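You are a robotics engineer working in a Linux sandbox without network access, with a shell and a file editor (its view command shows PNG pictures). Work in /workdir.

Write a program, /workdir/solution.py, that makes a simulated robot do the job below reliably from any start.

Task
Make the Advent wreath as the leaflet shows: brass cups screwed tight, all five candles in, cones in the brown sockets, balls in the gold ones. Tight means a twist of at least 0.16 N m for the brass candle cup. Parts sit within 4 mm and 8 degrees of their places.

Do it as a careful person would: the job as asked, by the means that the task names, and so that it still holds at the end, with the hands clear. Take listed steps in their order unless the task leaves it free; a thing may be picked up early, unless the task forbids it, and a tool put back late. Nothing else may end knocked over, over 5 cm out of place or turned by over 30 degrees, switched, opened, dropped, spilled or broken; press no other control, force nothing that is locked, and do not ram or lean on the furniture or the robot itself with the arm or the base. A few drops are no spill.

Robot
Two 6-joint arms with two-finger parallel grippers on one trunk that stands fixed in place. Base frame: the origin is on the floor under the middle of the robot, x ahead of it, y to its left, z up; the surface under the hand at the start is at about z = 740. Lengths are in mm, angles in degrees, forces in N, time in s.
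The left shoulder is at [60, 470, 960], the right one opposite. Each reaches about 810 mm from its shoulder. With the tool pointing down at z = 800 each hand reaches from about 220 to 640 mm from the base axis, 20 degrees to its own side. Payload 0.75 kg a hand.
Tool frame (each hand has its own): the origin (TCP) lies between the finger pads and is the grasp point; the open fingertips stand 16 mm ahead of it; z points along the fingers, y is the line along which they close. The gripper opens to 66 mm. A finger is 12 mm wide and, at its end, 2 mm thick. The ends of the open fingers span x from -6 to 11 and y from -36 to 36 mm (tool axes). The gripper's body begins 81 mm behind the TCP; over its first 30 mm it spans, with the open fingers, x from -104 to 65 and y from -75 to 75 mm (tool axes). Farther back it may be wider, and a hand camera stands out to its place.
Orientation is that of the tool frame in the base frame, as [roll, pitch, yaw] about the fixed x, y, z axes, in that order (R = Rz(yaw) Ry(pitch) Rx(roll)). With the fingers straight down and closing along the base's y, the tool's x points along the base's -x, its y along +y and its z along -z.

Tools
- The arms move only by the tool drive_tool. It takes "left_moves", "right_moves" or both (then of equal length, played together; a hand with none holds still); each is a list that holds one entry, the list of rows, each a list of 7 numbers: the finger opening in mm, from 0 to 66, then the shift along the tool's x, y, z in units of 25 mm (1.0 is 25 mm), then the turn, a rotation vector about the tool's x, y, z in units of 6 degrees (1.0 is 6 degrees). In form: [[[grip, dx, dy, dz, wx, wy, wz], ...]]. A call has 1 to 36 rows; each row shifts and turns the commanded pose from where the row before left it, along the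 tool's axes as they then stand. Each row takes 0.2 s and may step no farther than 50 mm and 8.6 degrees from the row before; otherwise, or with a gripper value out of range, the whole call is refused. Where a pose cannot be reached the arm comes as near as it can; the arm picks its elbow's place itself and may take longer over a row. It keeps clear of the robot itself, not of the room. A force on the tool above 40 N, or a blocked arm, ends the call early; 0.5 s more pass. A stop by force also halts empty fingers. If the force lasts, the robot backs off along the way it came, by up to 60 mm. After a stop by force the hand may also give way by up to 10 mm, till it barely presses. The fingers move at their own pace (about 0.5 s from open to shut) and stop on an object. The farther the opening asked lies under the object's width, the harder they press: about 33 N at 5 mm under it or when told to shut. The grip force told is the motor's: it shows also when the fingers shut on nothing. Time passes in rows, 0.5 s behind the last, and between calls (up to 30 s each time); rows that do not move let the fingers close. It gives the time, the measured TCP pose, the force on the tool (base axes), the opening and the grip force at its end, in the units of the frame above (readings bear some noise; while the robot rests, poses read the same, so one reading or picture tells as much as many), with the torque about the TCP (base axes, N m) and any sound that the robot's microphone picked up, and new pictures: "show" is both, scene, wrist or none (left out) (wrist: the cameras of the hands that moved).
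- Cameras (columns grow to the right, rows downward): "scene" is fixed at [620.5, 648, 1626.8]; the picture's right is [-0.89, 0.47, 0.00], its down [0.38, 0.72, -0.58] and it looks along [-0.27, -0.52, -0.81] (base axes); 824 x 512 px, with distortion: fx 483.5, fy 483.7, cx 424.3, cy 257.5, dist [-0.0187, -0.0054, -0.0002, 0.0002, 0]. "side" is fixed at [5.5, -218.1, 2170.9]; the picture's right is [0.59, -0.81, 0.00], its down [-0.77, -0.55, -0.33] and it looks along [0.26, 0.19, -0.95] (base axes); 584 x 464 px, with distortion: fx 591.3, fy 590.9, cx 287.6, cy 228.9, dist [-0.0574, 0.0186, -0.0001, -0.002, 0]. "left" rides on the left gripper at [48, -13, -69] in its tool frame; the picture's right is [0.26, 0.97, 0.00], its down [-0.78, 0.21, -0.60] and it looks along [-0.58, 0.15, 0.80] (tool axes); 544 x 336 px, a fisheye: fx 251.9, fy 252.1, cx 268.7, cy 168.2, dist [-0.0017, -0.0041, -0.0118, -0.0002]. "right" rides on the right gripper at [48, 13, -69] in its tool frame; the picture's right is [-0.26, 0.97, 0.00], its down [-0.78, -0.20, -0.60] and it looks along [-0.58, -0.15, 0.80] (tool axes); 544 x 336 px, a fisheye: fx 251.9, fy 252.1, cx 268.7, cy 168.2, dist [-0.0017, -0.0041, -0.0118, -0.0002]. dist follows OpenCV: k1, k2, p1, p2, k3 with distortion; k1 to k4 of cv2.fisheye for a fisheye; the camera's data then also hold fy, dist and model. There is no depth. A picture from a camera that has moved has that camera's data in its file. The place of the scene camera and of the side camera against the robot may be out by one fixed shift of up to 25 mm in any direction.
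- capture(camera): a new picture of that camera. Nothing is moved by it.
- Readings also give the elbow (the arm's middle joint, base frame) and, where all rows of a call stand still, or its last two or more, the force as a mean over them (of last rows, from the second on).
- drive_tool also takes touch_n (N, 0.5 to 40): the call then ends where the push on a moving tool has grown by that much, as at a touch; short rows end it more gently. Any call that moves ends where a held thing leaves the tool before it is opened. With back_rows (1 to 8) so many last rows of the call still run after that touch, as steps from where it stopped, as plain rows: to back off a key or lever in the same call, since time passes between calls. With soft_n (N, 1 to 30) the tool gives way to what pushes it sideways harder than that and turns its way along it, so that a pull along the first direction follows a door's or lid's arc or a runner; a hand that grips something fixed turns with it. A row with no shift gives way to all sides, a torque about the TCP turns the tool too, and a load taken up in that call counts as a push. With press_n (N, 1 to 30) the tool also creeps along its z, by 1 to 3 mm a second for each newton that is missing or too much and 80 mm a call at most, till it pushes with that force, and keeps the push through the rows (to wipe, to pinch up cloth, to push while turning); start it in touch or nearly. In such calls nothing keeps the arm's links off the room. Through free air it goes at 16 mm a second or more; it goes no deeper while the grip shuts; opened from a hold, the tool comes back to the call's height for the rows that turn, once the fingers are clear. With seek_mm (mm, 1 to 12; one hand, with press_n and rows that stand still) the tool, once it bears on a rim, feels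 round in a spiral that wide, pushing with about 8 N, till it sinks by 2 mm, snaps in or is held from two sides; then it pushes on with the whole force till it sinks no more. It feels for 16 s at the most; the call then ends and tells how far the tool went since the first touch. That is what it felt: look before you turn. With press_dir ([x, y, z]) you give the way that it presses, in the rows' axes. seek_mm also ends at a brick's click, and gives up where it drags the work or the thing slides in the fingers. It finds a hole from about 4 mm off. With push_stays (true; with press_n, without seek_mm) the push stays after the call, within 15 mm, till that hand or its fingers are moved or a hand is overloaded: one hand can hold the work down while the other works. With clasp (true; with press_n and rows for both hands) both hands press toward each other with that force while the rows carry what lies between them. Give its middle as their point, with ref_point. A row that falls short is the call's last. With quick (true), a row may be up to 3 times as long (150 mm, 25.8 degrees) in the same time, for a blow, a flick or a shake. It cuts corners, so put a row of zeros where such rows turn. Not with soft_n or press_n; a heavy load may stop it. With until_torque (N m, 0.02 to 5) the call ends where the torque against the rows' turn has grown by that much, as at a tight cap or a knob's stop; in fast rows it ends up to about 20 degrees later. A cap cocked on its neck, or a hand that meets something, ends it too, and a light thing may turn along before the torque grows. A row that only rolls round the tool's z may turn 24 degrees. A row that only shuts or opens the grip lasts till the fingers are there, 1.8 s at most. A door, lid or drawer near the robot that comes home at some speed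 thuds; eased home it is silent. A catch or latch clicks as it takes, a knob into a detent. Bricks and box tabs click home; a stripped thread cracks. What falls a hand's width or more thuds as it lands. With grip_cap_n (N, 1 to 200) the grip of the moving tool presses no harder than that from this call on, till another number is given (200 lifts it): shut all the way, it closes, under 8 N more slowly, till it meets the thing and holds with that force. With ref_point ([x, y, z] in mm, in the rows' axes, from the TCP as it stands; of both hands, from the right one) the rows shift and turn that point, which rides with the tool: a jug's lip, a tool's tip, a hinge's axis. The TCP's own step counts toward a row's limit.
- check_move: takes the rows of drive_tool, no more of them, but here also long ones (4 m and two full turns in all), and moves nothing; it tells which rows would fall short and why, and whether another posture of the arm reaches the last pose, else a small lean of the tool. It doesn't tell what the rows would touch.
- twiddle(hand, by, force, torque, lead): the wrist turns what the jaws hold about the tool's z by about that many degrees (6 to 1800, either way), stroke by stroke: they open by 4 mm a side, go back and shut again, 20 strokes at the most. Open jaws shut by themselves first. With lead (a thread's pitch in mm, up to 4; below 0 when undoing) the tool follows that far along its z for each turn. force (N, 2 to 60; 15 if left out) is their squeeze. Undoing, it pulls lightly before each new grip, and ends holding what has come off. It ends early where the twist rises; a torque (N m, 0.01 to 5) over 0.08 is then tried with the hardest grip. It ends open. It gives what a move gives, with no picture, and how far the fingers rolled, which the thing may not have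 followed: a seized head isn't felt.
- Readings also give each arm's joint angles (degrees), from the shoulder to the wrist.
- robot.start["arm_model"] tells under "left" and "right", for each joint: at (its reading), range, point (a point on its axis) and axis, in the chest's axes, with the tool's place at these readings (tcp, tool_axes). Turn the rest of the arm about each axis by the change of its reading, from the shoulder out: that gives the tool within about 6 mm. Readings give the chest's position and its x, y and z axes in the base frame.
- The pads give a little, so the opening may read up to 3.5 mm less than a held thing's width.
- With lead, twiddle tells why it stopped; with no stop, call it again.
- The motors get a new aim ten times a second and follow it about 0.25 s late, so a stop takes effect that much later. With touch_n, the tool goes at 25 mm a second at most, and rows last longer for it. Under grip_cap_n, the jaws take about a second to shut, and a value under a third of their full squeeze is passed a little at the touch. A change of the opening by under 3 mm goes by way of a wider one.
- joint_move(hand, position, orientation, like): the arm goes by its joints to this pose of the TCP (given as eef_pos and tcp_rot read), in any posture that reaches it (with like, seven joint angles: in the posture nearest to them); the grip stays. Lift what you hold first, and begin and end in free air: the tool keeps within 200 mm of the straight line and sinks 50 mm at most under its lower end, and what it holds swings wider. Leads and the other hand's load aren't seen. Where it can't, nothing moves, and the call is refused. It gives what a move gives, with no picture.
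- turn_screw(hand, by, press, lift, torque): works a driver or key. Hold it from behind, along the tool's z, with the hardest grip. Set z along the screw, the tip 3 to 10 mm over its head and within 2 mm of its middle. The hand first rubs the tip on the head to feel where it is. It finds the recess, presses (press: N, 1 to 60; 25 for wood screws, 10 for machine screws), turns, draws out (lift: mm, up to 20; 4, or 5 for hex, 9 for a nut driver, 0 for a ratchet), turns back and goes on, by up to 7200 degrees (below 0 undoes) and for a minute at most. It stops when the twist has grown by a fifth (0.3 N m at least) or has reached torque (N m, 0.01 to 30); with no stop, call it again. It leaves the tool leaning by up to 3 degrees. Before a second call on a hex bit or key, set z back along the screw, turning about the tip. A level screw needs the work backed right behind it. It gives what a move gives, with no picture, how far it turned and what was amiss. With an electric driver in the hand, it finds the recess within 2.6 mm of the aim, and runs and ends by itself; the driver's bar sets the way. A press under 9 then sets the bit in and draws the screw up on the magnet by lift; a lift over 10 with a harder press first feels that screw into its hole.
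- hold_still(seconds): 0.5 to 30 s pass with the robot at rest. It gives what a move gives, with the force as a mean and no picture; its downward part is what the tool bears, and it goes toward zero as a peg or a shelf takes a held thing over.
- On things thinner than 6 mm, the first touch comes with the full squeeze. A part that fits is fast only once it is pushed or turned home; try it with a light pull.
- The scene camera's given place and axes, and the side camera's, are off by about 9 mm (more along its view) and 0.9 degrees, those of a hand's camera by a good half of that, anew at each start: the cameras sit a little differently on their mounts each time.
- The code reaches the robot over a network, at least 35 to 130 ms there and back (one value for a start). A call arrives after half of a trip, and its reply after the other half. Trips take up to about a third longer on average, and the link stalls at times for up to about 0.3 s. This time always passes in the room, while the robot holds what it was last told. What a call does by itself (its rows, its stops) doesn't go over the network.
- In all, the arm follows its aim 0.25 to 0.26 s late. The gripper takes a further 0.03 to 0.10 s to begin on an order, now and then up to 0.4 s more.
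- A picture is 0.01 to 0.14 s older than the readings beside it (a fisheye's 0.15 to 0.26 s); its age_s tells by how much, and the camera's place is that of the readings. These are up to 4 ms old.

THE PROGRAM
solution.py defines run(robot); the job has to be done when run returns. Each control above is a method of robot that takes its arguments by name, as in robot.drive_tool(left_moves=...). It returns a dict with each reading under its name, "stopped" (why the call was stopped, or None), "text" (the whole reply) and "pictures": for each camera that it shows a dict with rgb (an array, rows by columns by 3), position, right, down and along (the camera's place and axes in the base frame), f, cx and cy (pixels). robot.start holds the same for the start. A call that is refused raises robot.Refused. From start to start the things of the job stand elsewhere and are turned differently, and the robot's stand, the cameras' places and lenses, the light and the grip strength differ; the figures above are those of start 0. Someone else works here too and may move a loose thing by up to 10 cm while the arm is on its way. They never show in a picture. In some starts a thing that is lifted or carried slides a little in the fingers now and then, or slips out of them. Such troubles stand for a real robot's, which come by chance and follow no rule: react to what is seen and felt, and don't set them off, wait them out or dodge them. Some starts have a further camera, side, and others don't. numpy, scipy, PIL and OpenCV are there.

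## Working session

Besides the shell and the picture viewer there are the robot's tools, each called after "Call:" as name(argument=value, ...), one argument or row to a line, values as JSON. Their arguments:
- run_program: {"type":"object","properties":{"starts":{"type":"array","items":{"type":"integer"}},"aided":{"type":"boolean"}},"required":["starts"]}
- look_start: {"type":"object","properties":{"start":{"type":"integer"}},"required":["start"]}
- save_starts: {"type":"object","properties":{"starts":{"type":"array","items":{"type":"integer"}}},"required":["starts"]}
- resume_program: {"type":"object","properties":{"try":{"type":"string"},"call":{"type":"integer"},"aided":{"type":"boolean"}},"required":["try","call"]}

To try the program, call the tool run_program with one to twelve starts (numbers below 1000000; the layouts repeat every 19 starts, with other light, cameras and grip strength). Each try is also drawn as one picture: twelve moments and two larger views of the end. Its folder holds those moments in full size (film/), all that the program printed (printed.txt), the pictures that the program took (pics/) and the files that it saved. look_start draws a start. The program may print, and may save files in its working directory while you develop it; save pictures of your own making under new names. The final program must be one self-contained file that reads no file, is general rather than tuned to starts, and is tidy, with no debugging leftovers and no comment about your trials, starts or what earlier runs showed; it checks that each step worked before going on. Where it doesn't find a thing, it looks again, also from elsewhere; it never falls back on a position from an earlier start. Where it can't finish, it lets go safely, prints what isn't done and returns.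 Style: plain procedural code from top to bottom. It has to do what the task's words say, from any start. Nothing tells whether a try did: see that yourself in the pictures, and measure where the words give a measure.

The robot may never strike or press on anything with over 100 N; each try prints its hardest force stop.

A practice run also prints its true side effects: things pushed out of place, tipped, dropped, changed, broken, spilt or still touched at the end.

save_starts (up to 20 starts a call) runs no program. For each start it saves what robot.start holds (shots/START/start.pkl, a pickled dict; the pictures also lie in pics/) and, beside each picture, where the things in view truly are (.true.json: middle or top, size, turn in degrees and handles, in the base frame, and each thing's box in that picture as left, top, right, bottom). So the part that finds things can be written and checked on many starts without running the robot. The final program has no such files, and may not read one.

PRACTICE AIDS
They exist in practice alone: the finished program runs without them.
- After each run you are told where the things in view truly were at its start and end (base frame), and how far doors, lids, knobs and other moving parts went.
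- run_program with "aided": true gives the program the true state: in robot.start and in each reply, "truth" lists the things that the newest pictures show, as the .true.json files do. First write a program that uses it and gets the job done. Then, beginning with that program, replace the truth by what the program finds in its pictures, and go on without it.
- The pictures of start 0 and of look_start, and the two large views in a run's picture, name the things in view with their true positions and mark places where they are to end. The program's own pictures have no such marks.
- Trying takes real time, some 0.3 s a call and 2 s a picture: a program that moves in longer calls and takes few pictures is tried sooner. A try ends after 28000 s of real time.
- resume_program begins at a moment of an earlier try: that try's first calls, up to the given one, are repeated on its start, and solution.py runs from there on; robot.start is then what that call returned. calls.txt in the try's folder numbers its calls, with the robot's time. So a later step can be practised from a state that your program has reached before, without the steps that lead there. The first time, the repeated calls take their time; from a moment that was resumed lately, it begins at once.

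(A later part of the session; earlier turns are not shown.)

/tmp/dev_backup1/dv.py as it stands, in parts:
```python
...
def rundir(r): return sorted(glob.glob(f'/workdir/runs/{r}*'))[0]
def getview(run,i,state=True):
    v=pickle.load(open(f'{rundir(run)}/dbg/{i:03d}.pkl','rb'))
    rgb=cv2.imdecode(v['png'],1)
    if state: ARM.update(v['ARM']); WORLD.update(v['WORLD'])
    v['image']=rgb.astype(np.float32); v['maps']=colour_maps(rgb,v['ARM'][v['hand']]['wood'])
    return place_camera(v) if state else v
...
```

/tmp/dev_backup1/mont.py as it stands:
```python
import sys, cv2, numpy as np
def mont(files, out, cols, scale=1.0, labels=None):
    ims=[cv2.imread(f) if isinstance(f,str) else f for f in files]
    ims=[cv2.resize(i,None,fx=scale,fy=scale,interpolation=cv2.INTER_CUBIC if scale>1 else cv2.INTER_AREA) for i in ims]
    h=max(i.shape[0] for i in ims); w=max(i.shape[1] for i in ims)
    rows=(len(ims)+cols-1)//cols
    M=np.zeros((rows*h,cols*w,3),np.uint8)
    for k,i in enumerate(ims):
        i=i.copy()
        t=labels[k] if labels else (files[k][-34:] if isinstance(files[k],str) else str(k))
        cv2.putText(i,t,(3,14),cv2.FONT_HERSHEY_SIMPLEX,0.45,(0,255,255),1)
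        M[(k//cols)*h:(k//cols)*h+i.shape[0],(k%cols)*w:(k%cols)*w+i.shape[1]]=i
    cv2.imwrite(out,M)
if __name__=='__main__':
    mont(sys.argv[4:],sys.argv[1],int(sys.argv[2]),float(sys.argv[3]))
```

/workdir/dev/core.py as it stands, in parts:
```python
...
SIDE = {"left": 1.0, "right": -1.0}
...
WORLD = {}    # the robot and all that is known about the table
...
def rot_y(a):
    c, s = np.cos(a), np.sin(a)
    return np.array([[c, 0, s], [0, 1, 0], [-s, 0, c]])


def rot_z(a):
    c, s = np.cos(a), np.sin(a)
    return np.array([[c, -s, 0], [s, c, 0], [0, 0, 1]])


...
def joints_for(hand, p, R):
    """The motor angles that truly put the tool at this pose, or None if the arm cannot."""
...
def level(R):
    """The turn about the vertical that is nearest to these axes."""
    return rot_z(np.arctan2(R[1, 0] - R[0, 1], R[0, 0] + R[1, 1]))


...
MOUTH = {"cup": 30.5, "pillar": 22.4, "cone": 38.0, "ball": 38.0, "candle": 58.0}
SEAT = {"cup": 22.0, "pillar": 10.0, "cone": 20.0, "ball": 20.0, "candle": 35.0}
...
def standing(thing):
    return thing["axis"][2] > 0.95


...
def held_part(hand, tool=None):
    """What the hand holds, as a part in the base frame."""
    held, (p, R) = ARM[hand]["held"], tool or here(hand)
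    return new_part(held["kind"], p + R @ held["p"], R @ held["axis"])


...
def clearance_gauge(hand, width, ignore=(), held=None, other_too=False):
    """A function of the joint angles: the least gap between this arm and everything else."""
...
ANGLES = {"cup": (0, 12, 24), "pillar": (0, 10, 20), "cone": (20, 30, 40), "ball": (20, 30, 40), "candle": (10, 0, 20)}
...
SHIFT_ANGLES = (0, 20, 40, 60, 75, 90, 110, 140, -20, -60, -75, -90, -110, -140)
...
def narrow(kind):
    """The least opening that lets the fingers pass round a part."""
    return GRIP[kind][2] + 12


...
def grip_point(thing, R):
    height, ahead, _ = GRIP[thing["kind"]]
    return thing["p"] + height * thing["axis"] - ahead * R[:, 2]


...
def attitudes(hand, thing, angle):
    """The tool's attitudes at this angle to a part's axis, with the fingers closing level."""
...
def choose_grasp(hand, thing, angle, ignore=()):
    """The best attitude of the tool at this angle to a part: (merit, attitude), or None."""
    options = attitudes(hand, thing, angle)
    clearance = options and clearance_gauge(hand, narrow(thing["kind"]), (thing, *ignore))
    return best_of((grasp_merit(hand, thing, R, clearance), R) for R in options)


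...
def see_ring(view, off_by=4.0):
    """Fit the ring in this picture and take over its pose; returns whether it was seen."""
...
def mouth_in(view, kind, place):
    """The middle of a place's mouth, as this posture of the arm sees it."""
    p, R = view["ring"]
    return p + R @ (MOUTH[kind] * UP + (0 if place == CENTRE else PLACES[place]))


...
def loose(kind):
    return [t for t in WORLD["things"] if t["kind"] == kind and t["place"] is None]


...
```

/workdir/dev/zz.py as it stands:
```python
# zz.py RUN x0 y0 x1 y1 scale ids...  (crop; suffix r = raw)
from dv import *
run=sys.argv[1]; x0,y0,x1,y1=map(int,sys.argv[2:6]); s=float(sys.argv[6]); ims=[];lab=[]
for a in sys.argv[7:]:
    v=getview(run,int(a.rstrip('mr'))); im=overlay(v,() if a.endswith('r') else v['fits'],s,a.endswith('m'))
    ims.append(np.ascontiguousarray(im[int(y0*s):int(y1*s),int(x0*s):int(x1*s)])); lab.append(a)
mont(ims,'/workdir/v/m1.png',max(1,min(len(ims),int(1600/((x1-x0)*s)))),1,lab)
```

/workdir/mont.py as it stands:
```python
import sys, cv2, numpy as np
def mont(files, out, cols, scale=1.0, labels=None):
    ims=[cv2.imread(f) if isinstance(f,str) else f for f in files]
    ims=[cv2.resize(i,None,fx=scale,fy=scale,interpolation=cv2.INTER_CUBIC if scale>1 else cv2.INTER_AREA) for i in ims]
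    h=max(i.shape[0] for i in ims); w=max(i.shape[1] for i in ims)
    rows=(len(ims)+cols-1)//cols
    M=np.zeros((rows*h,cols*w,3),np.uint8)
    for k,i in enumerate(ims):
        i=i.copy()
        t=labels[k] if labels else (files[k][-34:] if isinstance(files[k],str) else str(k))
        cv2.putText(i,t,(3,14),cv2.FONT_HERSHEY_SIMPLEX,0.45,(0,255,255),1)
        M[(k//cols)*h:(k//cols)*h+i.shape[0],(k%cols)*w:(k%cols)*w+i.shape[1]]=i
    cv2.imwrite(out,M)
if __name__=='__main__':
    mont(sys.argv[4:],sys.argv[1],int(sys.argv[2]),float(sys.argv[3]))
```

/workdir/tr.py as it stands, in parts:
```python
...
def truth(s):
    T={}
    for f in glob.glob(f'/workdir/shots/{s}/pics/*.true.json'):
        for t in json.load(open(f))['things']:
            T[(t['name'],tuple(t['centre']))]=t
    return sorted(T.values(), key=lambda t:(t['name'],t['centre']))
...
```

View /workdir/v/m1.png

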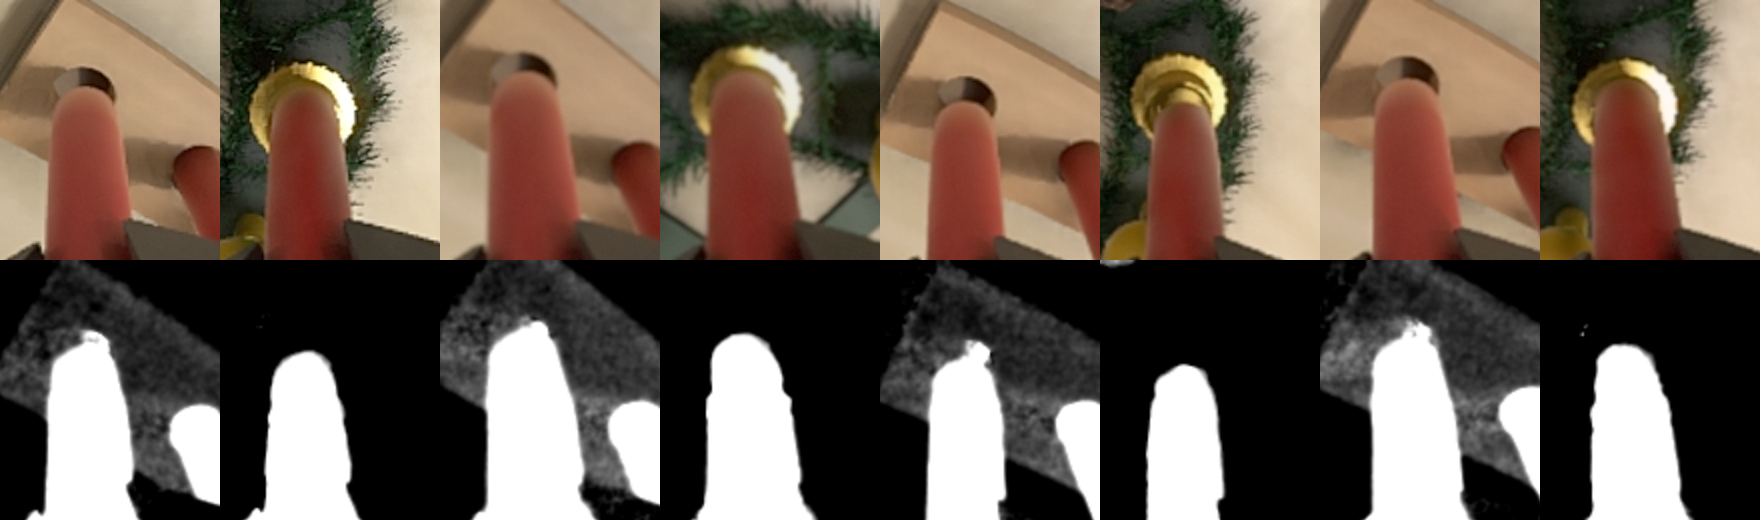

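```bash
cd /workdir/dev; F='s/sp\[[^]]*\]//; s/\[\(.fir wr[^)]*\)//'; ./lg 016_start7 'stroke|twists| ring |box|leaflet|lower|quarters|dish|lifted|turned' 200 | grep -E -B4 'TROUBLE' | sed -E "$F" | head -22; echo; ./lg 016_start4 'stroke|twists| ring |box|leaflet|lower|held' 160 | sed -n '/pick left ball/,$p' | sed -E "$F" | awk '/try/{printf "%s %s %s %s| ", $3,$5,$6,$7; next}{print}' | grep -v -E 'locate|gripped' | tail -16
```

```text
c133 t177 #39 right locate cup [n133 s0.90 p[346.9 -82.8 766.5] ] [347.18 -82.87 763.86] [-0.02 -0.02 1. ]
c172 t252 tight ]
c247 t333 pick right cup [419.46 -276.96 739.69] [0. 0. 1.] None 0
c250 t339 #50 right locate cup [n0 s0.00 p[419.5 -277. 739.7] ] [419.46 -276.96 739.69] [0. 0. 1.]
c250 t339 TROUBLE a cup is not where it was thought to be
--
c624 t892 press ['the right tool went since the first touch: [-2.9, -1.6, -6.7]']
c627 t895 #115 right held cup [n87 s0.95 p[519. -100.5 768.1] ] [54, 87, 87] SLID [0.31 0.17 33.61] [0.91 0.2 31.1 ] [0.01 0. -1. ] 27.50
c627 t895 try cup [3.02 3.3 -5.19]
c632 t899 #116 placed cup [n5 s0.05 p[519.5 -99.9 762.1] ] [-0.34 -0.26 -2.93] 0.28 , ('brass ', [506.0, -89.0, 784.0], 145.0,
c632 t899 TROUBLE the cup does not sit right
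c717 t1024 pick right cup [518.47 -92.23 766.96] [-0.28 0.32 0.9 ] None -20
c720 t1035 #135 right locate cup [n12 s0.15 p[526. -88.5 767. ] ] [518.47 -92.23 766.96] [-0.29 0.31 0.9 ]
c720 t1035 TROUBLE a cup is not where it was thought to be
c810 t1158 pick right cup [463.17 -128.04 767.38] [0.03 0.4 0.92] None -20
c813 t1170 #154 right locate cup [n9 s0.11 p[462.4 -128.3 767.5] ] [463.17 -128.04 767.38] [0.03 0.4 0.92]
c813 t1170 TROUBLE a cup is not where it was thought to be
c900 t1287 pick right cup [415.65 -134.72 766.63] [0.19 0.3 0.94] None 0
c903 t1295 #173 right locate cup [n4 s0.04 p[416.4 -130.5 766.4] ] [415.65 -134.72 766.63] [0.19 0.29 0.94]
c903 t1295 TROUBLE a cup is not where it was thought to be

c793 t1078 place left ball 1
try [2.73 -2.51 -19.18]| c818 t1103 #155 placed ball [n96 s0.86 p[530. -19.1 758.7] ] [2.21 -2.45 -1.32] 0.19 
c818 t1103 pick left ball [348.55 410.81 739.35] [0. 0. 1.] None 20
c821 t1110 TROUBLE a ball is not where it was thought to be
c863 t1155 pick left ball [464.44 242.07 775.87] [0.94 0. 0.34] None 50
c873 t1178 place left ball 7
try [0.48 0.74 -25.47]| try [0.05 -0.52 -28.36]| try [-1.4 0.33 -24.15]| try [1.21 -0.15 -24.8| try [1.34 0.41 -26.99]| try [0.32 -0.69 -24.26]| try [1.17 -0.08 -26.23]| try [0.85 0.25 -23.56]| try [0.05 0.79 -28.53]| try [2.26 -0.57 -24.38]| try [1.42 -2.38 -25.71]| try [-0.04 4.38 -31.67]| c1096 t1431 TROUBLE the ball did not go into its place
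c1099 t1434 set down [280. 140. 740.] [0. 0. 1.]
c1147 t1496 pick left ball [231.58 107.53 740.2 ] [0.79 0.5 0.35] None 40
c1158 t1518 place left ball 7
try [-0.4 -1.85 -19.03]| c1180 t1542 #233 placed ball [n71 s0.63 p[295.1 -83.6 759.2] ] [2.19 -2.59 -0.76] 0.34 [('fir wr', [404.0, -52.0, 759.0], -90.0, 0, [740.0, 778.0
c1180 t1542 TROUBLE no loose ball is within reach
c1222 t1590 pick right ball [373.01 -166.31 759.74] [0. 0. 1.] None 20
c1225 t1605 TROUBLE a ball is not where it was thought to be
c1267 t1647 TROUBLE no loose ball is within reach
c1309 t1717 END
```

```bash
cd /workdir/dev; python3 dv.py 016_start7 4 0.7 112 114 115 116 135 2>&1 | tail -2; cp /workdir/v/m1.png /workdir/v/m2.png; ./lg 016_start4 'lower' 170 | sed -n '/^c863/,/^c900/p' | sed -E 's/sp\[[^]]*\]//'; ./lg 016_start4 | grep -E '^c(821|1225) ' | cut -c1-60; grep -E '^c8[0-6][0-9] .* part ball' /workdir/runs/016_start4/debug.txt | sed -E 's/ +/ /g'; ./lg 016_start7 'stroke' 150 | sed -n '/^c60[0-9]/,/^c624/p' | grep -E 'lower|try' | cut -d' ' -f3- | tr '\n' ';'
```

```text
c863 t1155 find ring [n409 s0.84 p[409.8 -49.7 740.1] ] [0.11 0.02 0.05]
c863 t1155 leaflet [666. 20. 740.] 3.00 59.45
c863 t1155 box rack [515. -355. 740.] 90.00 0.42
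c863 t1155 box block [400. 280. 740.] 0.00 0.66
c863 t1155 pick left ball [464.44 242.07 775.87] [0.94 0. 0.34] None 50
c866 t1172 #169 left locate ball [n103 s0.59 p[463.4 243.2 774.3] ] [464.44 242.07 775.87] [0.94 0.01 0.34]
c869 t1174 #170 left locate ball [n133 s0.52 p[463.9 241.8 774.9] ] [463.36 243.17 774.27] [0.93 0.05 0.35]
c870 t1176 gripped 35.80 33.20
c873 t1178 #171 left held ball [n99 s0.45 p[464.8 244.3 818.8] ] [99, 89] [36.97 -2.5 36.11] [36.18 -1.66 35.74] [-0.75 0.05 -0.65] 35.80
c873 t1178 place left ball 7
c876 t1185 #172 left held ball [n105 s0.49 p[289.7 -80.2 806. ] ] [105, 104, 124] [36.18 -1.66 35.74] [36.18 -1.66 35.74] [-0.75 0.05 -0.65] 35.40
c876 t1185 #172 left ring [n156 s0.88 p[410.6 -50.1 740.6] ] [0.05 -0.05 0.1 ]
c880 t1188 #173 left held ball [n96 s0.45 p[292. -81.1 783.8] ] [96, 84, 120] [36.18 -1.66 35.74] [36.18 -1.66 35.74] [-0.75 0.05 -0.65] 35.40
c880 t1188 #173 left ring [n170 s0.81 p[410.3 -50. 740.5] ] [0.01 -0.19 0.01]
c887 t1195 #174 left held ball [n3 s0.01 p[292.8 -80.3 752.1] ] [3, 4, 4] [36.18 -1.66 35.74] [36.18 -1.66 35.74] [-0.75 0.05 -0.65] 35.40
c887 t1195 try ball [0.48 0.74 -25.47]
c891 t1200 #175 left held ball [n102 s0.47 p[291.2 -83.1 808.2] ] [102, 102, 110] [36.18 -1.66 35.74] [36.18 -1.66 35.74] [-0.75 0.05 -0.65] 35.40
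c891 t1200 #175 left ring [n148 s0.83 p[410.6 -50.4 740.7] ] [-0.03 -0.1 0.02]
c895 t1202 #176 left held ball [n90 s0.42 p[292.4 -80.7 784.3] ] [90, 81, 121] [36.18 -1.66 35.74] [36.18 -1.66 35.74] [-0.75 0.05 -0.65] 35.40
c895 t1202 #176 left ring [n178 s0.86 p[410.1 -49.9 740.5] ] [-0.01 -0.18 -0.02]
c905 t1212 #177 left held ball [n7 s0.03 p[292.1 -81.2 748.8] ] [1, 7, 7] SLID [36.18 -1.66 35.74] [37. -1.69 36.7 ] [-0.75 0.05 -0.65] 35.60
c905 t1212 try ball [0.05 -0.52 -28.36]
c909 t1219 #178 left held ball [n77 s0.35 p[280. 142.5 774.5] ] [77, 73] [37. -1.69 36.7 ] [36.09 -3.12 36.19] [-0.75 0.08 -0.66] 35.60
c912 t1224 #179 left held ball [n95 s0.46 p[289.4 -81.2 807.2] ] [95, 107, 133] [36.09 -3.12 36.19] [36.09 -3.12 36.19] [-0.75 0.08 -0.66] 35.60
c912 t1224 #179 left ring [n147 s0.84 p[410.1 -50.2 740.6] ] [0.02 -0.1 -0.01]
c916 t1227 #180 left held ball [n92 s0.45 p[290.7 -80.3 783.6] ] [92, 103, 118] [36.09 -3.12 36.19] [36.09 -3.12 36.19] [-0.75 0.08 -0.66] 35.60
c916 t1227 #180 left ring [n177 s0.84 p[410.1 -50. 740.6] ] [-0.06 -0.18 -0.06]
c926 t1237 #181 left held ball [n1 s0.00 p[290. -81.6 754.4] ] [1, 2, 11] [36.09 -3.12 36.19] [36.09 -3.12 36.19] [-0.75 0.08 -0.66] 35.60
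c926 t1237 try ball [-1.4 0.33 -24.15]
c930 t1242 #182 left held ball [n97 s0.47 p[290.6 -79.8 806.1] ] [97, 109, 130] [36.09 -3.12 36.19] [36.09 -3.12 36.19] [-0.75 0.08 -0.66] 35.60
c930 t1242 #182 left ring [n149 s0.84 p[410.2 -50. 740.7] ] [0.01 -0.09 -0.03]
c934 t1245 #183 left held ball [n89 s0.43 p[291.3 -80.1 785.9] ] [89, 97, 124] [36.09 -3.12 36.19] [36.09 -3.12 36.19] [-0.75 0.08 -0.66] 35.60
c934 t1245 #183 left ring [n167 s0.82 p[410.1 -50.2 740.8] ] [-0.04 -0.09 -0.03]
c944 t1254 #184 left held ball [n0 s0.00 p[292.7 -82.5 754.4] ] [0, 0, 6] [36.09 -3.12 36.19] [36.09 -3.12 36.19] [-0.75 0.08 -0.66] 35.60
c944 t1254 try ball [1.21 -0.15 -24.8 ]
c948 t1261 #185 left held ball [n78 s0.38 p[281.5 142.7 774.5] ] [78, 77] [36.09 -3.12 36.19] [35.75 -4.85 36.14] [-0.74 0.11 -0.66] 35.50
c951 t1266 #186 left held ball [n106 s0.49 p[287.3 -80.7 808. ] ] [106, 106, 131] [35.75 -4.85 36.14] [35.75 -4.85 36.14] [-0.74 0.11 -0.66] 35.50
c951 t1266 #186 left ring [n150 s0.86 p[410.2 -50.2 740.5] ] [0.02 -0.08 -0.12]
c955 t1269 #187 left held ball [n96 s0.44 p[291.2 -82.4 788. ] ] [96, 100, 143] [35.75 -4.85 36.14] [35.75 -4.85 36.14] [-0.74 0.11 -0.66] 35.50
c955 t1269 #187 left ring [n168 s0.80 p[410.2 -50.1 740.8] ] [-0.06 -0.1 -0.1 ]
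c964 t1278 #188 left held ball [n0 s0.00 p[293. -81.7 752.2] ] [0, 3, 12] [35.75 -4.85 36.14] [35.75 -4.85 36.14] [-0.74 0.11 -0.66] 35.50
c964 t1278 try ball [1.34 0.41 -26.99]
c968 t1283 #189 left held ball [n101 s0.47 p[293.4 -82.2 808. ] ] [101, 104, 127] [35.75 -4.85 36.14] [35.75 -4.85 36.14] [-0.74 0.11 -0.66] 35.50
c968 t1283 #189 left ring [n149 s0.88 p[410.3 -49.9 740.6] ] [0.01 -0.07 0.08]
c972 t1286 #190 left held ball [n103 s0.47 p[291.1 -82.3 786.5] ] [103, 106, 147] [35.75 -4.85 36.14] [35.75 -4.85 36.14] [-0.74 0.11 -0.66] 35.50
c972 t1286 #190 left ring [n178 s0.84 p[410.7 -50.1 740.9] ] [-0.01 -0.17 0.02]
c980 t1294 #191 left held ball [n0 s0.00 p[292.5 -83. 755.1] ] [0, 2, 9] [35.75 -4.85 36.14] [35.75 -4.85 36.14] [-0.74 0.11 -0.66] 35.20
c980 t1294 try ball [0.32 -0.69 -24.26]
c985 t1307 #192 left held ball [n95 s0.45 p[277.1 136.8 774.6] ] [95, 97] [35.75 -4.85 36.14] [35.45 -2.67 36.24] [-0.73 0.07 -0.68] 35.20
c989 t1318 #193 left held ball [n103 s0.49 p[292.4 -79.7 806.6] ] [103, 105, 130] [35.45 -2.67 36.24] [35.45 -2.67 36.24] [-0.73 0.07 -0.68] 35.20
c989 t1318 #193 left ring [n148 s0.84 p[410.3 -50.4 740.8] ] [-0.04 -0.1 0.01]
c993 t1321 #194 left held ball [n100 s0.47 p[290.1 -81.2 785.7] ] [100, 99, 132] [35.45 -2.67 36.24] [35.45 -2.67 36.24] [-0.73 0.07 -0.68] 35.20
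c993 t1321 #194 left ring [n183 s0.86 p[410.1 -50.1 740.7] ] [-0.01 -0.14 -0.04]
c1001 t1329 #195 left held ball [n0 s0.00 p[292.8 -81.5 752. ] ] [0, 1, 4] [35.45 -2.67 36.24] [35.45 -2.67 36.24] [-0.73 0.07 -0.68] 35.20
c1001 t1329 try ball [1.17 -0.08 -26.23]
c1005 t1333 #196 left held ball [n98 s0.46 p[289.1 -82.5 808.7] ] [98, 100, 127] [35.45 -2.67 36.24] [35.45 -2.67 36.24] [-0.73 0.07 -0.68] 35.20
c1005 t1333 #196 left ring [n156 s0.88 p[410.4 -50.2 740.6] ] [0. -0.08 -0.05]
c1009 t1336 #197 left held ball [n94 s0.45 p[291.5 -80.9 784.8] ] [94, 96, 119] [35.45 -2.67 36.24] [35.45 -2.67 36.24] [-0.73 0.07 -0.68] 35.10
c1009 t1336 #197 left ring [n181 s0.86 p[410.3 -50.1 740.5] ] [-0. -0.13 -0.09]
c1018 t1345 #198 left held ball [n0 s0.00 p[292.8 -79.8 753.2] ] [0, 2, 3] [35.45 -2.67 36.24] [35.45 -2.67 36.24] [-0.73 0.07 -0.68] 35.10
c1018 t1345 try ball [0.85 0.25 -23.56]
c1022 t1352 #199 left held ball [n96 s0.45 p[281.8 142.8 773.4] ] [96, 94] [35.45 -2.67 36.24] [35.93 -1.99 35.63] [-0.74 0.05 -0.67] 35.10
c1025 t1356 #200 left held ball [n101 s0.48 p[287.9 -80.4 807.7] ] [101, 102, 126] [35.93 -1.99 35.63] [35.93 -1.99 35.63] [-0.74 0.05 -0.67] 35.10
c1025 t1356 #200 left ring [n156 s0.87 p[410.1 -49.6 740.5] ] [0.08 -0.05 -0. ]
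c1029 t1359 #201 left held ball [n89 s0.42 p[293.1 -80.4 785.5] ] [89, 89, 119] [35.93 -1.99 35.63] [35.93 -1.99 35.63] [-0.74 0.05 -0.67] 35.10
c1029 t1359 #201 left ring [n173 s0.83 p[411.1 -50.1 741.4] ] [-0.17 -0.1 0.14]
c1037 t1367 #202 left held ball [n1 s0.00 p[293.1 -80.9 750.6] ] [1, 1, 4] [35.93 -1.99 35.63] [35.93 -1.99 35.63] [-0.74 0.05 -0.67] 35.10
c1037 t1367 try ball [0.05 0.79 -28.53]
c1041 t1372 #203 left held ball [n99 s0.47 p[293.1 -82.7 807.5] ] [99, 101, 131] [35.93 -1.99 35.63] [35.93 -1.99 35.63] [-0.74 0.05 -0.67] 35.20
c1041 t1372 #203 left ring [n152 s0.84 p[410.4 -49.8 740.5] ] [-0. -0.11 0.07]
c1045 t1375 #204 left held ball [n104 s0.49 p[293.4 -81.7 786.4] ] [104, 100, 126] [35.93 -1.99 35.63] [35.93 -1.99 35.63] [-0.74 0.05 -0.67] 35.00
c1045 t1375 #204 left ring [n178 s0.86 p[410.3 -50.3 741.1] ] [-0.09 -0.16 0.01]
c1054 t1383 #205 left held ball [n0 s0.00 p[294.3 -81.9 754. ] ] [0, 0, 1] [35.93 -1.99 35.63] [35.93 -1.99 35.63] [-0.74 0.05 -0.67] 35.00
c1054 t1383 try ball [2.26 -0.57 -24.38]
c1058 t1390 #206 left held ball [n93 s0.43 p[282.1 143.2 774.2] ] [93, 94] [35.93 -1.99 35.63] [36.74 -3.53 34.53] [-0.76 0.08 -0.65] 35.00
c1061 t1395 #207 left held ball [n107 s0.50 p[290.8 -82.9 807.8] ] [107, 107, 139] [36.74 -3.53 34.53] [36.74 -3.53 34.53] [-0.76 0.08 -0.65] 35.00
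c1061 t1395 #207 left ring [n149 s0.84 p[410.6 -50. 740.8] ] [-0.03 -0.07 0.07]
c1065 t1398 #208 left held ball [n93 s0.43 p[294.1 -82.5 786.7] ] [93, 93, 142] [36.74 -3.53 34.53] [36.74 -3.53 34.53] [-0.76 0.08 -0.65] 35.00
c1065 t1398 #208 left ring [n176 s0.83 p[410.4 -49.9 740.7] ] [0. -0.16 0.01]
c1074 t1407 #209 left held ball [n0 s0.00 p[294.2 -84.5 753. ] ] [0, 2, 2] [36.74 -3.53 34.53] [36.74 -3.53 34.53] [-0.76 0.08 -0.65] 35.00
c1074 t1407 try ball [1.42 -2.38 -25.71]
c1078 t1411 #210 left held ball [n107 s0.50 p[291.6 -82.3 807. ] ] [107, 107, 129] [36.74 -3.53 34.53] [36.74 -3.53 34.53] [-0.76 0.08 -0.65] 35.00
c1078 t1411 #210 left ring [n143 s0.81 p[410.3 -50.1 740.6] ] [0.02 -0.04 -0.13]
c1082 t1414 #211 left held ball [n104 s0.48 p[294.4 -81.2 785.3] ] [104, 103, 128] [36.74 -3.53 34.53] [36.74 -3.53 34.53] [-0.76 0.08 -0.65] 35.20
c1082 t1414 #211 left ring [n174 s0.82 p[410.2 -50. 740.7] ] [0.01 -0.09 -0.07]
c1092 t1424 #212 left held ball [n7 s0.03 p[292.7 -78.1 747.5] ] [0, 7, 7] SLID [36.74 -3.53 34.53] [40.77 -3.55 35.8 ] [-0.76 0.08 -0.65] 35.20
c1092 t1424 try ball [-0.04 4.38 -31.67]
c1096 t1431 #213 left held ball [n89 s0.40 p[280.5 141. 777.1] ] [89, 88] [40.77 -3.55 35.8 ] [37.01 -4.2 34.73] [-0.76 0.1 -0.65] 35.20
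c1096 t1431 TROUBLE the ball did not go into its place
c1099 t1434 set down [280. 140. 740.] [0. 0. 1.]
c1102 t1437 #214 left held ball [n79 s0.37 p[284.5 139.8 774.5] ] [79, 84] [37.01 -4.2 34.73] [37.08 -4.36 34.67] [-0.76 0.1 -0.64] 35.20
c1147 t1496 find ring [n656 s0.80 p[409.7 -49.6 740.4] ] [-0.02 0.34 0.06]
c1147 t1496 leaflet [666. 20. 740.] 3.00 79.58
c1147 t1496 box rack [505. -355. 740.] 87.00 0.44
c1147 t1496 box block [405. 280. 740.] 0.00 0.65
c1147 t1496 pick left ball [231.58 107.53 740.2 ] [0.79 0.5 0.35] None 40
c1150 t1512 #227 left locate ball [n169 s0.97 p[231.3 107.7 739.3] ] [231.58 107.53 740.2 ] [0.8 0.49 0.36]
c1153 t1514 #228 left locate ball [n260 s0.94 p[231.2 108. 740.4] ] [231.28 107.73 739.3 ] [0.8 0.49 0.36]
c1155 t1516 gripped 35.50 33.20
c1158 t1518 #229 left held ball [n209 s0.95 p[231.7 108.9 785.1] ] [209, 209] [30.76 0.45 42.86] [30.12 1.42 42.49] [-0.63 -0.02 -0.77] 35.50
c1158 t1518 place left ball 7
c1161 t1526 #230 left held ball [n159 s0.72 p[289.6 -79.7 807.1] ] [159, 157, 139] [30.12 1.42 42.49] [30.12 1.42 42.49] [-0.63 -0.02 -0.77] 35.50
c1161 t1526 #230 left ring [n161 s0.84 p[410.4 -49.9 740.4] ] [0.01 -0.08 -0.08]
c1165 t1529 #231 left held ball [n148 s0.67 p[292.4 -79.1 783.3] ] [148, 135, 139] [30.12 1.42 42.49] [30.12 1.42 42.49] [-0.63 -0.02 -0.77] 35.50
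c1165 t1529 #231 left ring [n181 s0.87 p[410.5 -50. 740.7] ] [-0.03 -0.06 -0.09]
c1175 t1538 #232 left held ball [n93 s0.42 p[291.9 -82.8 759.6] ] [93, 94, 94] [30.12 1.42 42.49] [30.12 1.42 42.49] [-0.63 -0.02 -0.77] 35.50
c1175 t1538 try ball [-0.4 -1.85 -19.03]
c1180 t1542 #233 left ring [n116 s0.80 p[410.7 -49.4 740.2] ] [0.01 -0.07 0.04]
c1180 t1542 #233 placed ball [n71 s0.63 p[295.1 -83.6 759.2] ] [2.19 -2.59 -0.76] 0.34 [('fir wr', [404.0, -52.0, 759.0], -90.0, 0, [740.0, 778.0]), ('gold
c1180 t1542 TROUBLE no loose ball is within reach
c1222 t1590 find ring [n469 s0.82 p[409.7 -49.9 740.7] ] [-0.05 0.11 0.02]
c1222 t1590 leaflet [666. 20. 740.] 3.00 73.52
c1222 t1590 box rack [520. -355. 740.] 90.00 0.41
c1222 t1590 box block [405. 285. 740.] 0.00 0.67
c1222 t1590 pick right ball [373.01 -166.31 759.74] [0. 0. 1.] None 20
c1225 t1605 #246 right locate ball [n18 s0.14 p[377.8 -164.7 759.8] ] [373.01 -166.31 759.74] [0. 0. 1.]
c1225 t1605 TROUBLE a ball is not where it was thought to be
c1267 t1647 find ring [n355 s0.83 p[409.9 -49.7 740.1] ] [0.08 0.07 0.01]
c1267 t1647 leaflet [666. 20. 740.] 3.00 59.06
c1267 t1647 box rack [505. -355. 740.] 87.00 0.41
c1267 t1647 box block [400. 285. 740.] 0.00 0.68
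c1267 t1647 TROUBLE no loose ball is within reach
c1307 t1707 find ring [n624 s0.81 p[409.8 -49.7 740.5] ] [0.11 0.26 0.06]
c1307 t1707 leaflet [666. 20. 740.] 3.00 79.94
c1307 t1707 box rack [505. -355. 740.] 87.00 0.41
c1307 t1707 box block [405. 280. 740.] 0.00 0.66
c1309 t1717 END
c821 t1110 #156 left locate ball [n0 s0.00 p[348.6 410.8 739
c821 t1110 TROUBLE a ball is not where it was thought to be
c1225 t1605 #246 right locate ball [n18 s0.14 p[377.8 -164.7
c1225 t1605 TROUBLE a ball is not where it was thought to be
c863 t1155 part ball [464.44 242.07 775.87] [0.94 0. 0.34] 0.45 0.42
lower [-0.32 0.67 -2.33] [-6. -4.2 -0.2];lower [0.14 0.76 -2.43] [-5.5 -5.2 5.4];try cup [0.14 0.76 -2.43];lower [1.32 0.87 -5.03] [-7.1 -5.8 0.5];lower [3.12 2.84 -4.02] [-3.6 -2.9 0.1];try cup [1.73 2.38 -2.33];lower [1.28 1.45 -0.41] [-5.5 -4.4 2.9];lower [1.41 1.48 -0.63] [-4.9 -4.4 7.7];try cup [1.41 1.48 -0.63];
```

View /workdir/v/m2.png

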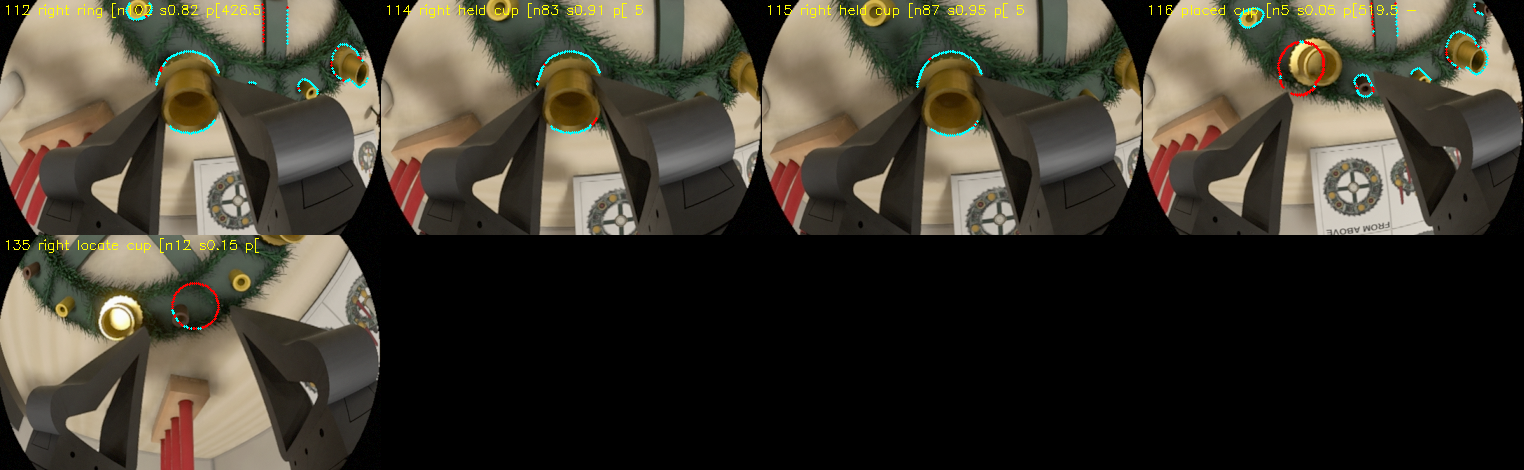

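```bash
cd /workdir/dev; cat > tries <<'E'
#!/bin/bash
# tries RUN kind : per start, the outcome of each try
for d in /workdir/runs/$1_start*; do echo -n "${d##*start}: "; grep -E " try $2|place (left|right) $2|TROUBLE|  press" $d/debug.txt | sed -E 's/ +/ /g; s/\[ /[/; s/[][]//g' | awk -v k=$2 '/ place /{on=1; printf "|%s%s ", substr($4,1,1),$6} /TROUBLE/{if(on)printf "T! "; on=0} / press/{if(k=="cup")printf "s"} / try /{printf "%.0f,%.0f,%.1f ", $5,$6,-$7}' | cut -c1-${3:-330}; echo; done | grep -v '^$'
E
chmod +x tries; ./tries 016 cup; grep -E '^c(81[5-9]|82[0-9]) ' /workdir/runs/016_start4/replies.txt | grep -E 'sound|heard|thud' | cut -c1-40,130-300; ./lg 016_start5 'lower| ring |locate' 150 | grep -B7 'does not sit' | sed -E 's/sp\[[^]]*\]//'
```

```text
0: |r8 0,0,4.1 |r11 1,1,5.5 |r2 -1,-1,4.5 |r5 0,0,4.8 T! 
1: |r5 0,1,5.3 |r8 T! |r8 1,1,5.2 |r11 1,1,5.4 |r2 T! |r2 0,0,5.2 T! 
2: |r5 -1,-0,0.7 s4,8,2.5 0,0,1.5 s1,2,3.8 0,1,4.0 |r8 1,1,0.9 s-1,-4,3.5 1,0,5.0 |r11 -0,-0,1.6 s-1,-3,3.9 -0,-0,2.4 s2,3,3.6 -0,-1,3.6 s2,2,3.5 4,2,-1.1 s12,7,-1.1 1,1,0.6 s6,6,-1.1 1,-0,0.5 s4,3,4.0 |r2 1,0,5.9 T! 
3: |r5 0,0,4.6 |r8 0,0,5.4 |r11 0,-0,1.6 s3,1,4.5 |r2 1,-0,5.5 T! 
4: |r5 1,1,1.9 s0,1,2.9 1,1,-0.9 s4,7,4.2 0,0,4.9 |r8 0,0,4.8 |r11 -0,-0,5.1 |r2 3,2,-0.1 s4,5,-1.2 1,1,-1.2 s8,6,4.3 0,-0,6.3 T! 
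5: |r5 0,0,4.0 |r8 -0,-0,1.6 s0,1,4.5 |r11 1,-0,5.8 |r2 -0,-0,1.2 s5,7,4.6 0,1,6.3 T! 
6: |r5 0,1,4.1 |r8 0,0,4.4 |r11 1,1,5.7 |r2 0,1,5.2 T! 
7: |r8 -0,-0,4.2 T! |r2 1,1,0.4 s7,3,3.9 1,1,1.0 s5,4,4.7 1,0,0.8 s3,2,4.6 |r11 0,-1,4.9 |r5 0,1,2.4 s2,2,2.3 1,1,0.6 s3,3,5.2 T! 
c819 t1108.8 drive_tool left {'left_move thud, thud']
c820 t1109.8 drive_tool left {'left_move thud, thud, thud']
c929 t1226 #174 left held ball [n125 s0.86 p[402.1 23.2 760.7] ] [98, 95, 125] SLID [15.79 2.06 49.24] [7.71 1.33 50.48] [-0.15 -0.02 -
c929 t1226 try ball [5.4 -7.96 -17.51]
c933 t1231 #175 left held ball [n97 s0.68 p[398. 32.1 810.5] ] [97, 95, 124] [7.71 1.33 50.48] [7.71 1.33 50.48] [-0.15 -0.02 -0.99] 35
c937 t1234 #176 left held ball [n103 s0.72 p[398.9 31.2 786.9] ] [103, 101, 132] [7.71 1.33 50.48] [7.71 1.33 50.48] [-0.15 -0.02 -0.99
c950 t1247 #177 left held ball [n91 s0.64 p[398.2 33.3 756.8] ] [91, 97, 114] [7.71 1.33 50.48] [7.71 1.33 50.48] [-0.15 -0.02 -0.99] 3
c950 t1247 try ball [1.39 1.36 -21.3 ]
c955 t1251 #178 placed ball [n2 s0.02 p[396.3 31.4 760. ] ] [-0.01 0.17 -0.03] 0.00 [('fir wr', [413.0, -90.0, 759.0], -99.0, 0, [740.0,
c955 t1251 TROUBLE the ball does not sit right
```

```bash
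cd /workdir/dev; ./tries 016 ball 200; ./tries 016 cone 200; ./tries 016 pillar; python3 dv.py 016_start4 4 0.7 155r 156 169 171 2>&1 | tail -2
```

```text
0: |l10 3,-2,17.4 |l1 2,-1,18.8 |l7 2,-2,19.7 |l4 1,-2,19.1 T! 
1: |r10 0,2,19.5 |l1 1,-1,19.1 |l7 -0,-1,1.2 2,-1,19.3 |l4 1,-3,19.8 T! 
2: |l7 1,-1,19.0 |r10 1,2,19.4 |l1 2,-2,18.9 |l7 1,-2,19.6 |l4 2,-1,18.5 T! 
3: 
4: |l7 1,-2,19.1 |r10 2,1,18.8 |l1 3,-3,19.2 T! |l7 0,1,25.5 0,-1,28.4 -1,0,24.1 1,-0,24.8 1,0,27.0 0,-1,24.3 1,-0,26.2 1,0,23.6 0,1,28.5 2,-1,24.4 1,-2,25.7 -0,4,31.7 T! |l7 -0,-2,19.0 T! 
5: |r10 0,2,18.7 |l1 1,-1,18.8 |l7 5,-9,18.3 1,-2,13.7 |l4 5,-8,17.5 1,1,21.3 T! 
6: |l10 2,-3,18.6 |l1 2,-1,18.7 |l7 0,-2,19.1 |l4 1,-3,19.6 T! 
7: 
0: |l0 2,-2,17.7 |l9 2,-3,18.4 |l3 10,-0,13.9 2,-1,8.5 0,-1,17.6 |l6 -0,-3,18.0 T! 
1: |l0 2,-2,17.5 |l9 1,-2,17.7 |l3 3,-1,17.5 |l6 -1,-3,17.7 T! 
2: |l3 2,-2,18.7 |r0 2,2,18.2 |l3 2,-1,18.1 |r9 2,4,18.3 |l3 2,-1,18.6 |l6 1,-1,18.7 T! 
3: 
4: |r0 1,1,17.4 |l9 1,-2,17.2 |l3 1,-1,17.6 |l6 1,-2,17.9 T! 
5: |r0 1,1,16.9 |l3 2,-1,18.1 |r9 1,3,18.8 |l3 5,-5,14.0 1,-1,7.8 7,-5,13.6 3,-4,9.3 2,-1,17.3 |l6 1,-2,17.6 T! 
6: |l0 2,-2,18.1 |l9 2,-4,18.2 |l3 3,-7,13.6 2,-2,7.7 -0,-1,16.4 |l6 -1,-2,18.4 T! 
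7: 
0: |r12 1,1,12.7 T! 
1: |r12 0,-0,12.2 T! 
2: |r12 1,1,11.7 T! 
3: 
4: |r12 1,1,12.4 T! 
5: |r12 0,-0,12.1 T! 
6: |r12 1,1,12.6 T! 
7: 
```

View /workdir/v/m1.png

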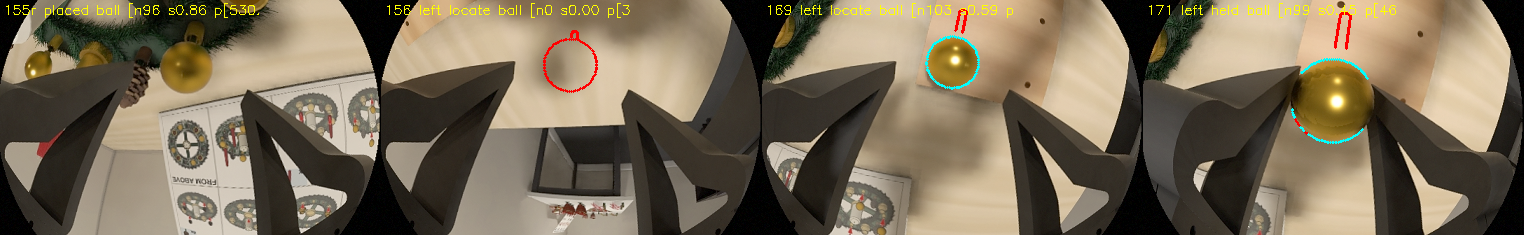

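```bash
cd /workdir/dev; cat > b1.py <<'E'
from c1 import *
import re,collections
core.DEBUG=lambda *a:None
print([(s,t['name'][:4],t['centre'],t['tilt']) for s in range(19) for t in truth(s) if ('pick' in t['name'] and not 772<t['centre'][2]<777) or t['tilt']>3])
kind=sys.argv[2]; out=collections.defaultdict(list)
for d in sorted(glob.glob(f'/workdir/runs/{sys.argv[1]}_start*')):
    run=d.split('/')[-1]; L=open(d+'/debug.txt').read().split('\n'); seek=False
    for i,l in enumerate(L):
        m=re.search(r' place \w+ \w+ (\d+)',l)
        if m: place=int(m.group(1))
        if ' press ' in l: seek=True
        if f' try {kind}' in l:
            v=getview(run,int(L[i-1].split('#')[1].split()[0])); h=v['hand']; depth=-float(l.split()[-1].strip(']') or l.split()[-2])
            if not see_ring(v,3): continue
            foot=held_part(h,v['tool'])['p']; r=foot-mouth_in(v,kind,place); A=rot_z(v['q'][0]); T=level(v['tool'][1]@rot_y(np.pi))
            out[('seek ' if seek else '')+('in' if depth>.7*(MOUTH[kind]-SEAT[kind]-3*(kind=='cup')) else 'out')+h].append(np.r_[(r@A),(r@T)[:2]]); seek=False
for k,a in out.items(): print(k,len(a),'arm xyz, tool fwd/left: mean',np.mean(a,0),'sd',np.std(a,0))
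E
python3 b1.py 016 cup; ./lg 016_start6 'lower| ring |locate' 170 | sed -n '/place left cone 3/,/placed/p' | sed -E 's/sp\[[^]]*\]//' | cut -d' ' -f3- | head -8
```

```text
[(4, 'gold', [505.0, 240.0, 779.0], 0), (5, 'gold', [317.0, 132.0, 753.0], 70), (10, 'gold', [243.0, 270.0, 779.0], 0), (11, 'pine', [451.0, 261.0, 781.0], 0), (14, 'gold', [287.0, 239.0, 779.0], 0)]
inright 23 arm xyz, tool fwd/left: mean [-0.21  0.14 -4.88 -0.25  0.08] sd [0.37 0.25 0.62 0.4  0.19]
outright 17 arm xyz, tool fwd/left: mean [ 1.02  0.04 -0.95  0.96  0.05] sd [1.85 0.35 1.43 1.85 0.5 ]
seek outright 12 arm xyz, tool fwd/left: mean [ 2.64 -0.45 -0.94  2.56 -0.31] sd [4.85 1.05 2.81 4.77 1.53]
seek inright 7 arm xyz, tool fwd/left: mean [ 0.13  0.02 -4.92  0.2  -0.18] sd [0.72 0.35 0.58 0.72 0.27]
place left cone 3
#113 left held cone [n127 s0.83 p[383.3 99.1 806.7] ] [127, 129, 128] [14.6 -0.17 42.63] [14.6 -0.17 42.63] [-0.34 0.01 -0.94] 31.10
#114 left held cone [n122 s0.80 p[389.1 99.8 784.2] ] [122, 122, 124] [14.6 -0.17 42.63] [14.6 -0.17 42.63] [-0.34 0.01 -0.94] 31.10
#115 left held cone [n112 s0.92 p[392.2 89.6 764.4] ] [88, 91, 112] SLID [14.6 -0.17 42.63] [8.71 0.5 40.14] [-0.16 -0.02 -0.99] 31.10
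try cone [2.99 -7.2 -13.62]
#116 left held cone [n95 s0.78 p[390.3 96.6 809.2] ] [95, 93, 93] [8.71 0.5 40.14] [8.71 0.5 40.14] [-0.16 -0.02 -0.99] 31.10
#117 left held cone [n153 s0.99 p[383.1 102.6 785.9] ] [107, 108, 153] SLID [8.71 0.5 40.14] [17.75 -0.7 38.91] [-0.39 0.02 -0.92] 31.00
#118 left held cone [n165 s0.94 p[390.6 95.2 770.2] ] [165, 167, 169] [17.75 -0.7 38.91] [17.75 -0.7 38.91] [-0.39 0.02 -0.92] 30.60
```

```bash
cd /workdir/dev; sed -n '/place left cone 3/,/try cone/p' /workdir/runs/016_start6/debug.txt | grep -E 'lower|miss' | sed -E 's/ +/ /g' | cut -d' ' -f3- | tr '\n' ';'; echo; python3 zz.py 016_start6 170 0 370 150 2 114 115r 115 116r 117 118r 118 119
```

```text
miss [ 0.27 -2.76 -4.24];miss [ 0.05 -0.9 -0.49];miss [ 0.48 -0.22 -0.47];lower [ 0.17 -0.5 -2.54] [-0.9 0.3 2.1];lower [ 0.56 -0.54 -8.08] [-1.9 1.5 2. ];lower [ 0.87 -0.67 -12.61] [-1.2 1.7 1.6];lower [ 0.31 -0.55 -17.68] [-3.1 3.1 3.5];lower [ 1.19 -2.85 -17.99] [-3.6 2.9 9. ];
```

View /workdir/v/m1.png

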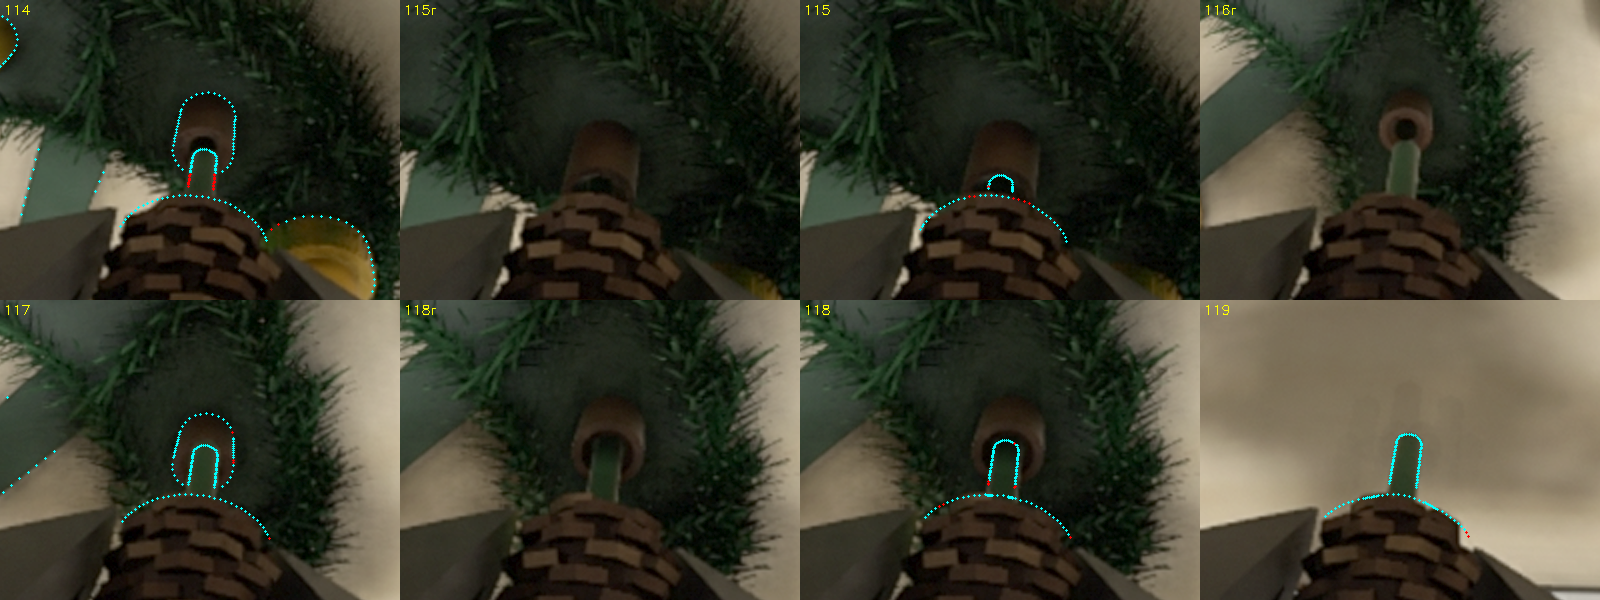

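```bash
cd /workdir/dev; cat > g4.py <<'E'
from c1 import *
core.DEBUG=lambda *a:None
run,kind=sys.argv[1:3]
i=max(int(l.split('#')[1].split()[0]) for l in open(rundir(run)+'/debug.txt') if 'surveyed' in l); getview(run,i)
print(WORLD['leaflet'][0],[(t['kind'],t['p'].round(),t['axis'].round(1)) for t in WORLD['things'] if t['place'] is None and t['kind'] in (kind,'candle')][:6])
for th in loose(kind):
  for h in SIDE:
    for a in (ANGLES[kind] if standing(th) else SHIFT_ANGLES):
        cl=clearance_gauge(h,narrow(kind),(th,)); o=[]
        for R in attitudes(h,th,a):
            q=joints_for(h,grip_point(th,R),R); o.append('-' if q is None else '%d'%cl(q))
        if o and set(o)!={'-'}: print(h,a,' '.join(o),choose_grasp(h,th,a) is not None)
E
python3 g4.py 016_start3 pillar; python3 g4.py 016_start5 ball;  grep -E ' part (pillar|ball)' /workdir/runs/016_start3/debug.txt | grep pillar | sed -E 's/ +/ /g' | head -3;  grep -E ' part ball' /workdir/runs/016_start5/debug.txt | sed -E 's/ +/ /g' | tail -4
```

```text
[666. -20. 740.] [('candle', array([ 523., -329.,  746.]), array([0., 0., 1.])), ('candle', array([ 524., -385.,  746.]), array([0., 0., 1.])), ('candle', array([ 524., -273.,  746.]), array([0., 0., 1.])), ('candle', array([ 526., -438.,  747.]), array([0., 0., 1.])), ('pillar', array([ 674., -162.,  762.]), array([-0.1,  1. ,  0. ]))]
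[ 666. -170.  740.] [('candle', array([ 524., -488.,  746.]), array([0., 0., 1.])), ('candle', array([ 523., -323.,  746.]), array([0., 0., 1.])), ('candle', array([ 524., -432.,  746.]), array([0., 0., 1.])), ('candle', array([ 522., -378.,  746.]), array([0., 0., 1.])), ('ball', array([496., -87., 742.]), array([-0.8,  0.4,  0.4]))]
left 20 -32 False
left 40 -23 False
left -20 -22 False
right 20 -32 False
right 40 -23 False
right 60 -17 False
right 75 -12 False
right -20 -22 False
right -60 -18 False
right -75 -12 False
c97 t123 part pillar [ 673.78 -163.64 763.66] [-0.12 0.99 0.02] 0.43 0.22
c691 t971 part pillar [ 654.06 -230.2 768.89] [ 0.16 0.99 -0.03] 0.42 0.18
c731 t1049 part pillar [ 660.67 -114.29 766.62] [ 0.1 1. -0.02] 0.45 0.19
c97 t117 part ball [312.95 162.64 741.33] [ 0.01 -0.94 0.35] 0.50 0.45
c1037 t1358 part ball [495.08 -86.88 741.89] [-0.82 0.43 0.37] 0.39 0.27
c1077 t1411 part ball [497.27 -86.44 745.3 ] [-0.86 0.4 0.32] 0.40 0.21
c1157 t1522 part ball [495.76 -87.27 742.01] [-0.82 0.43 0.37] 0.41 0.29
```

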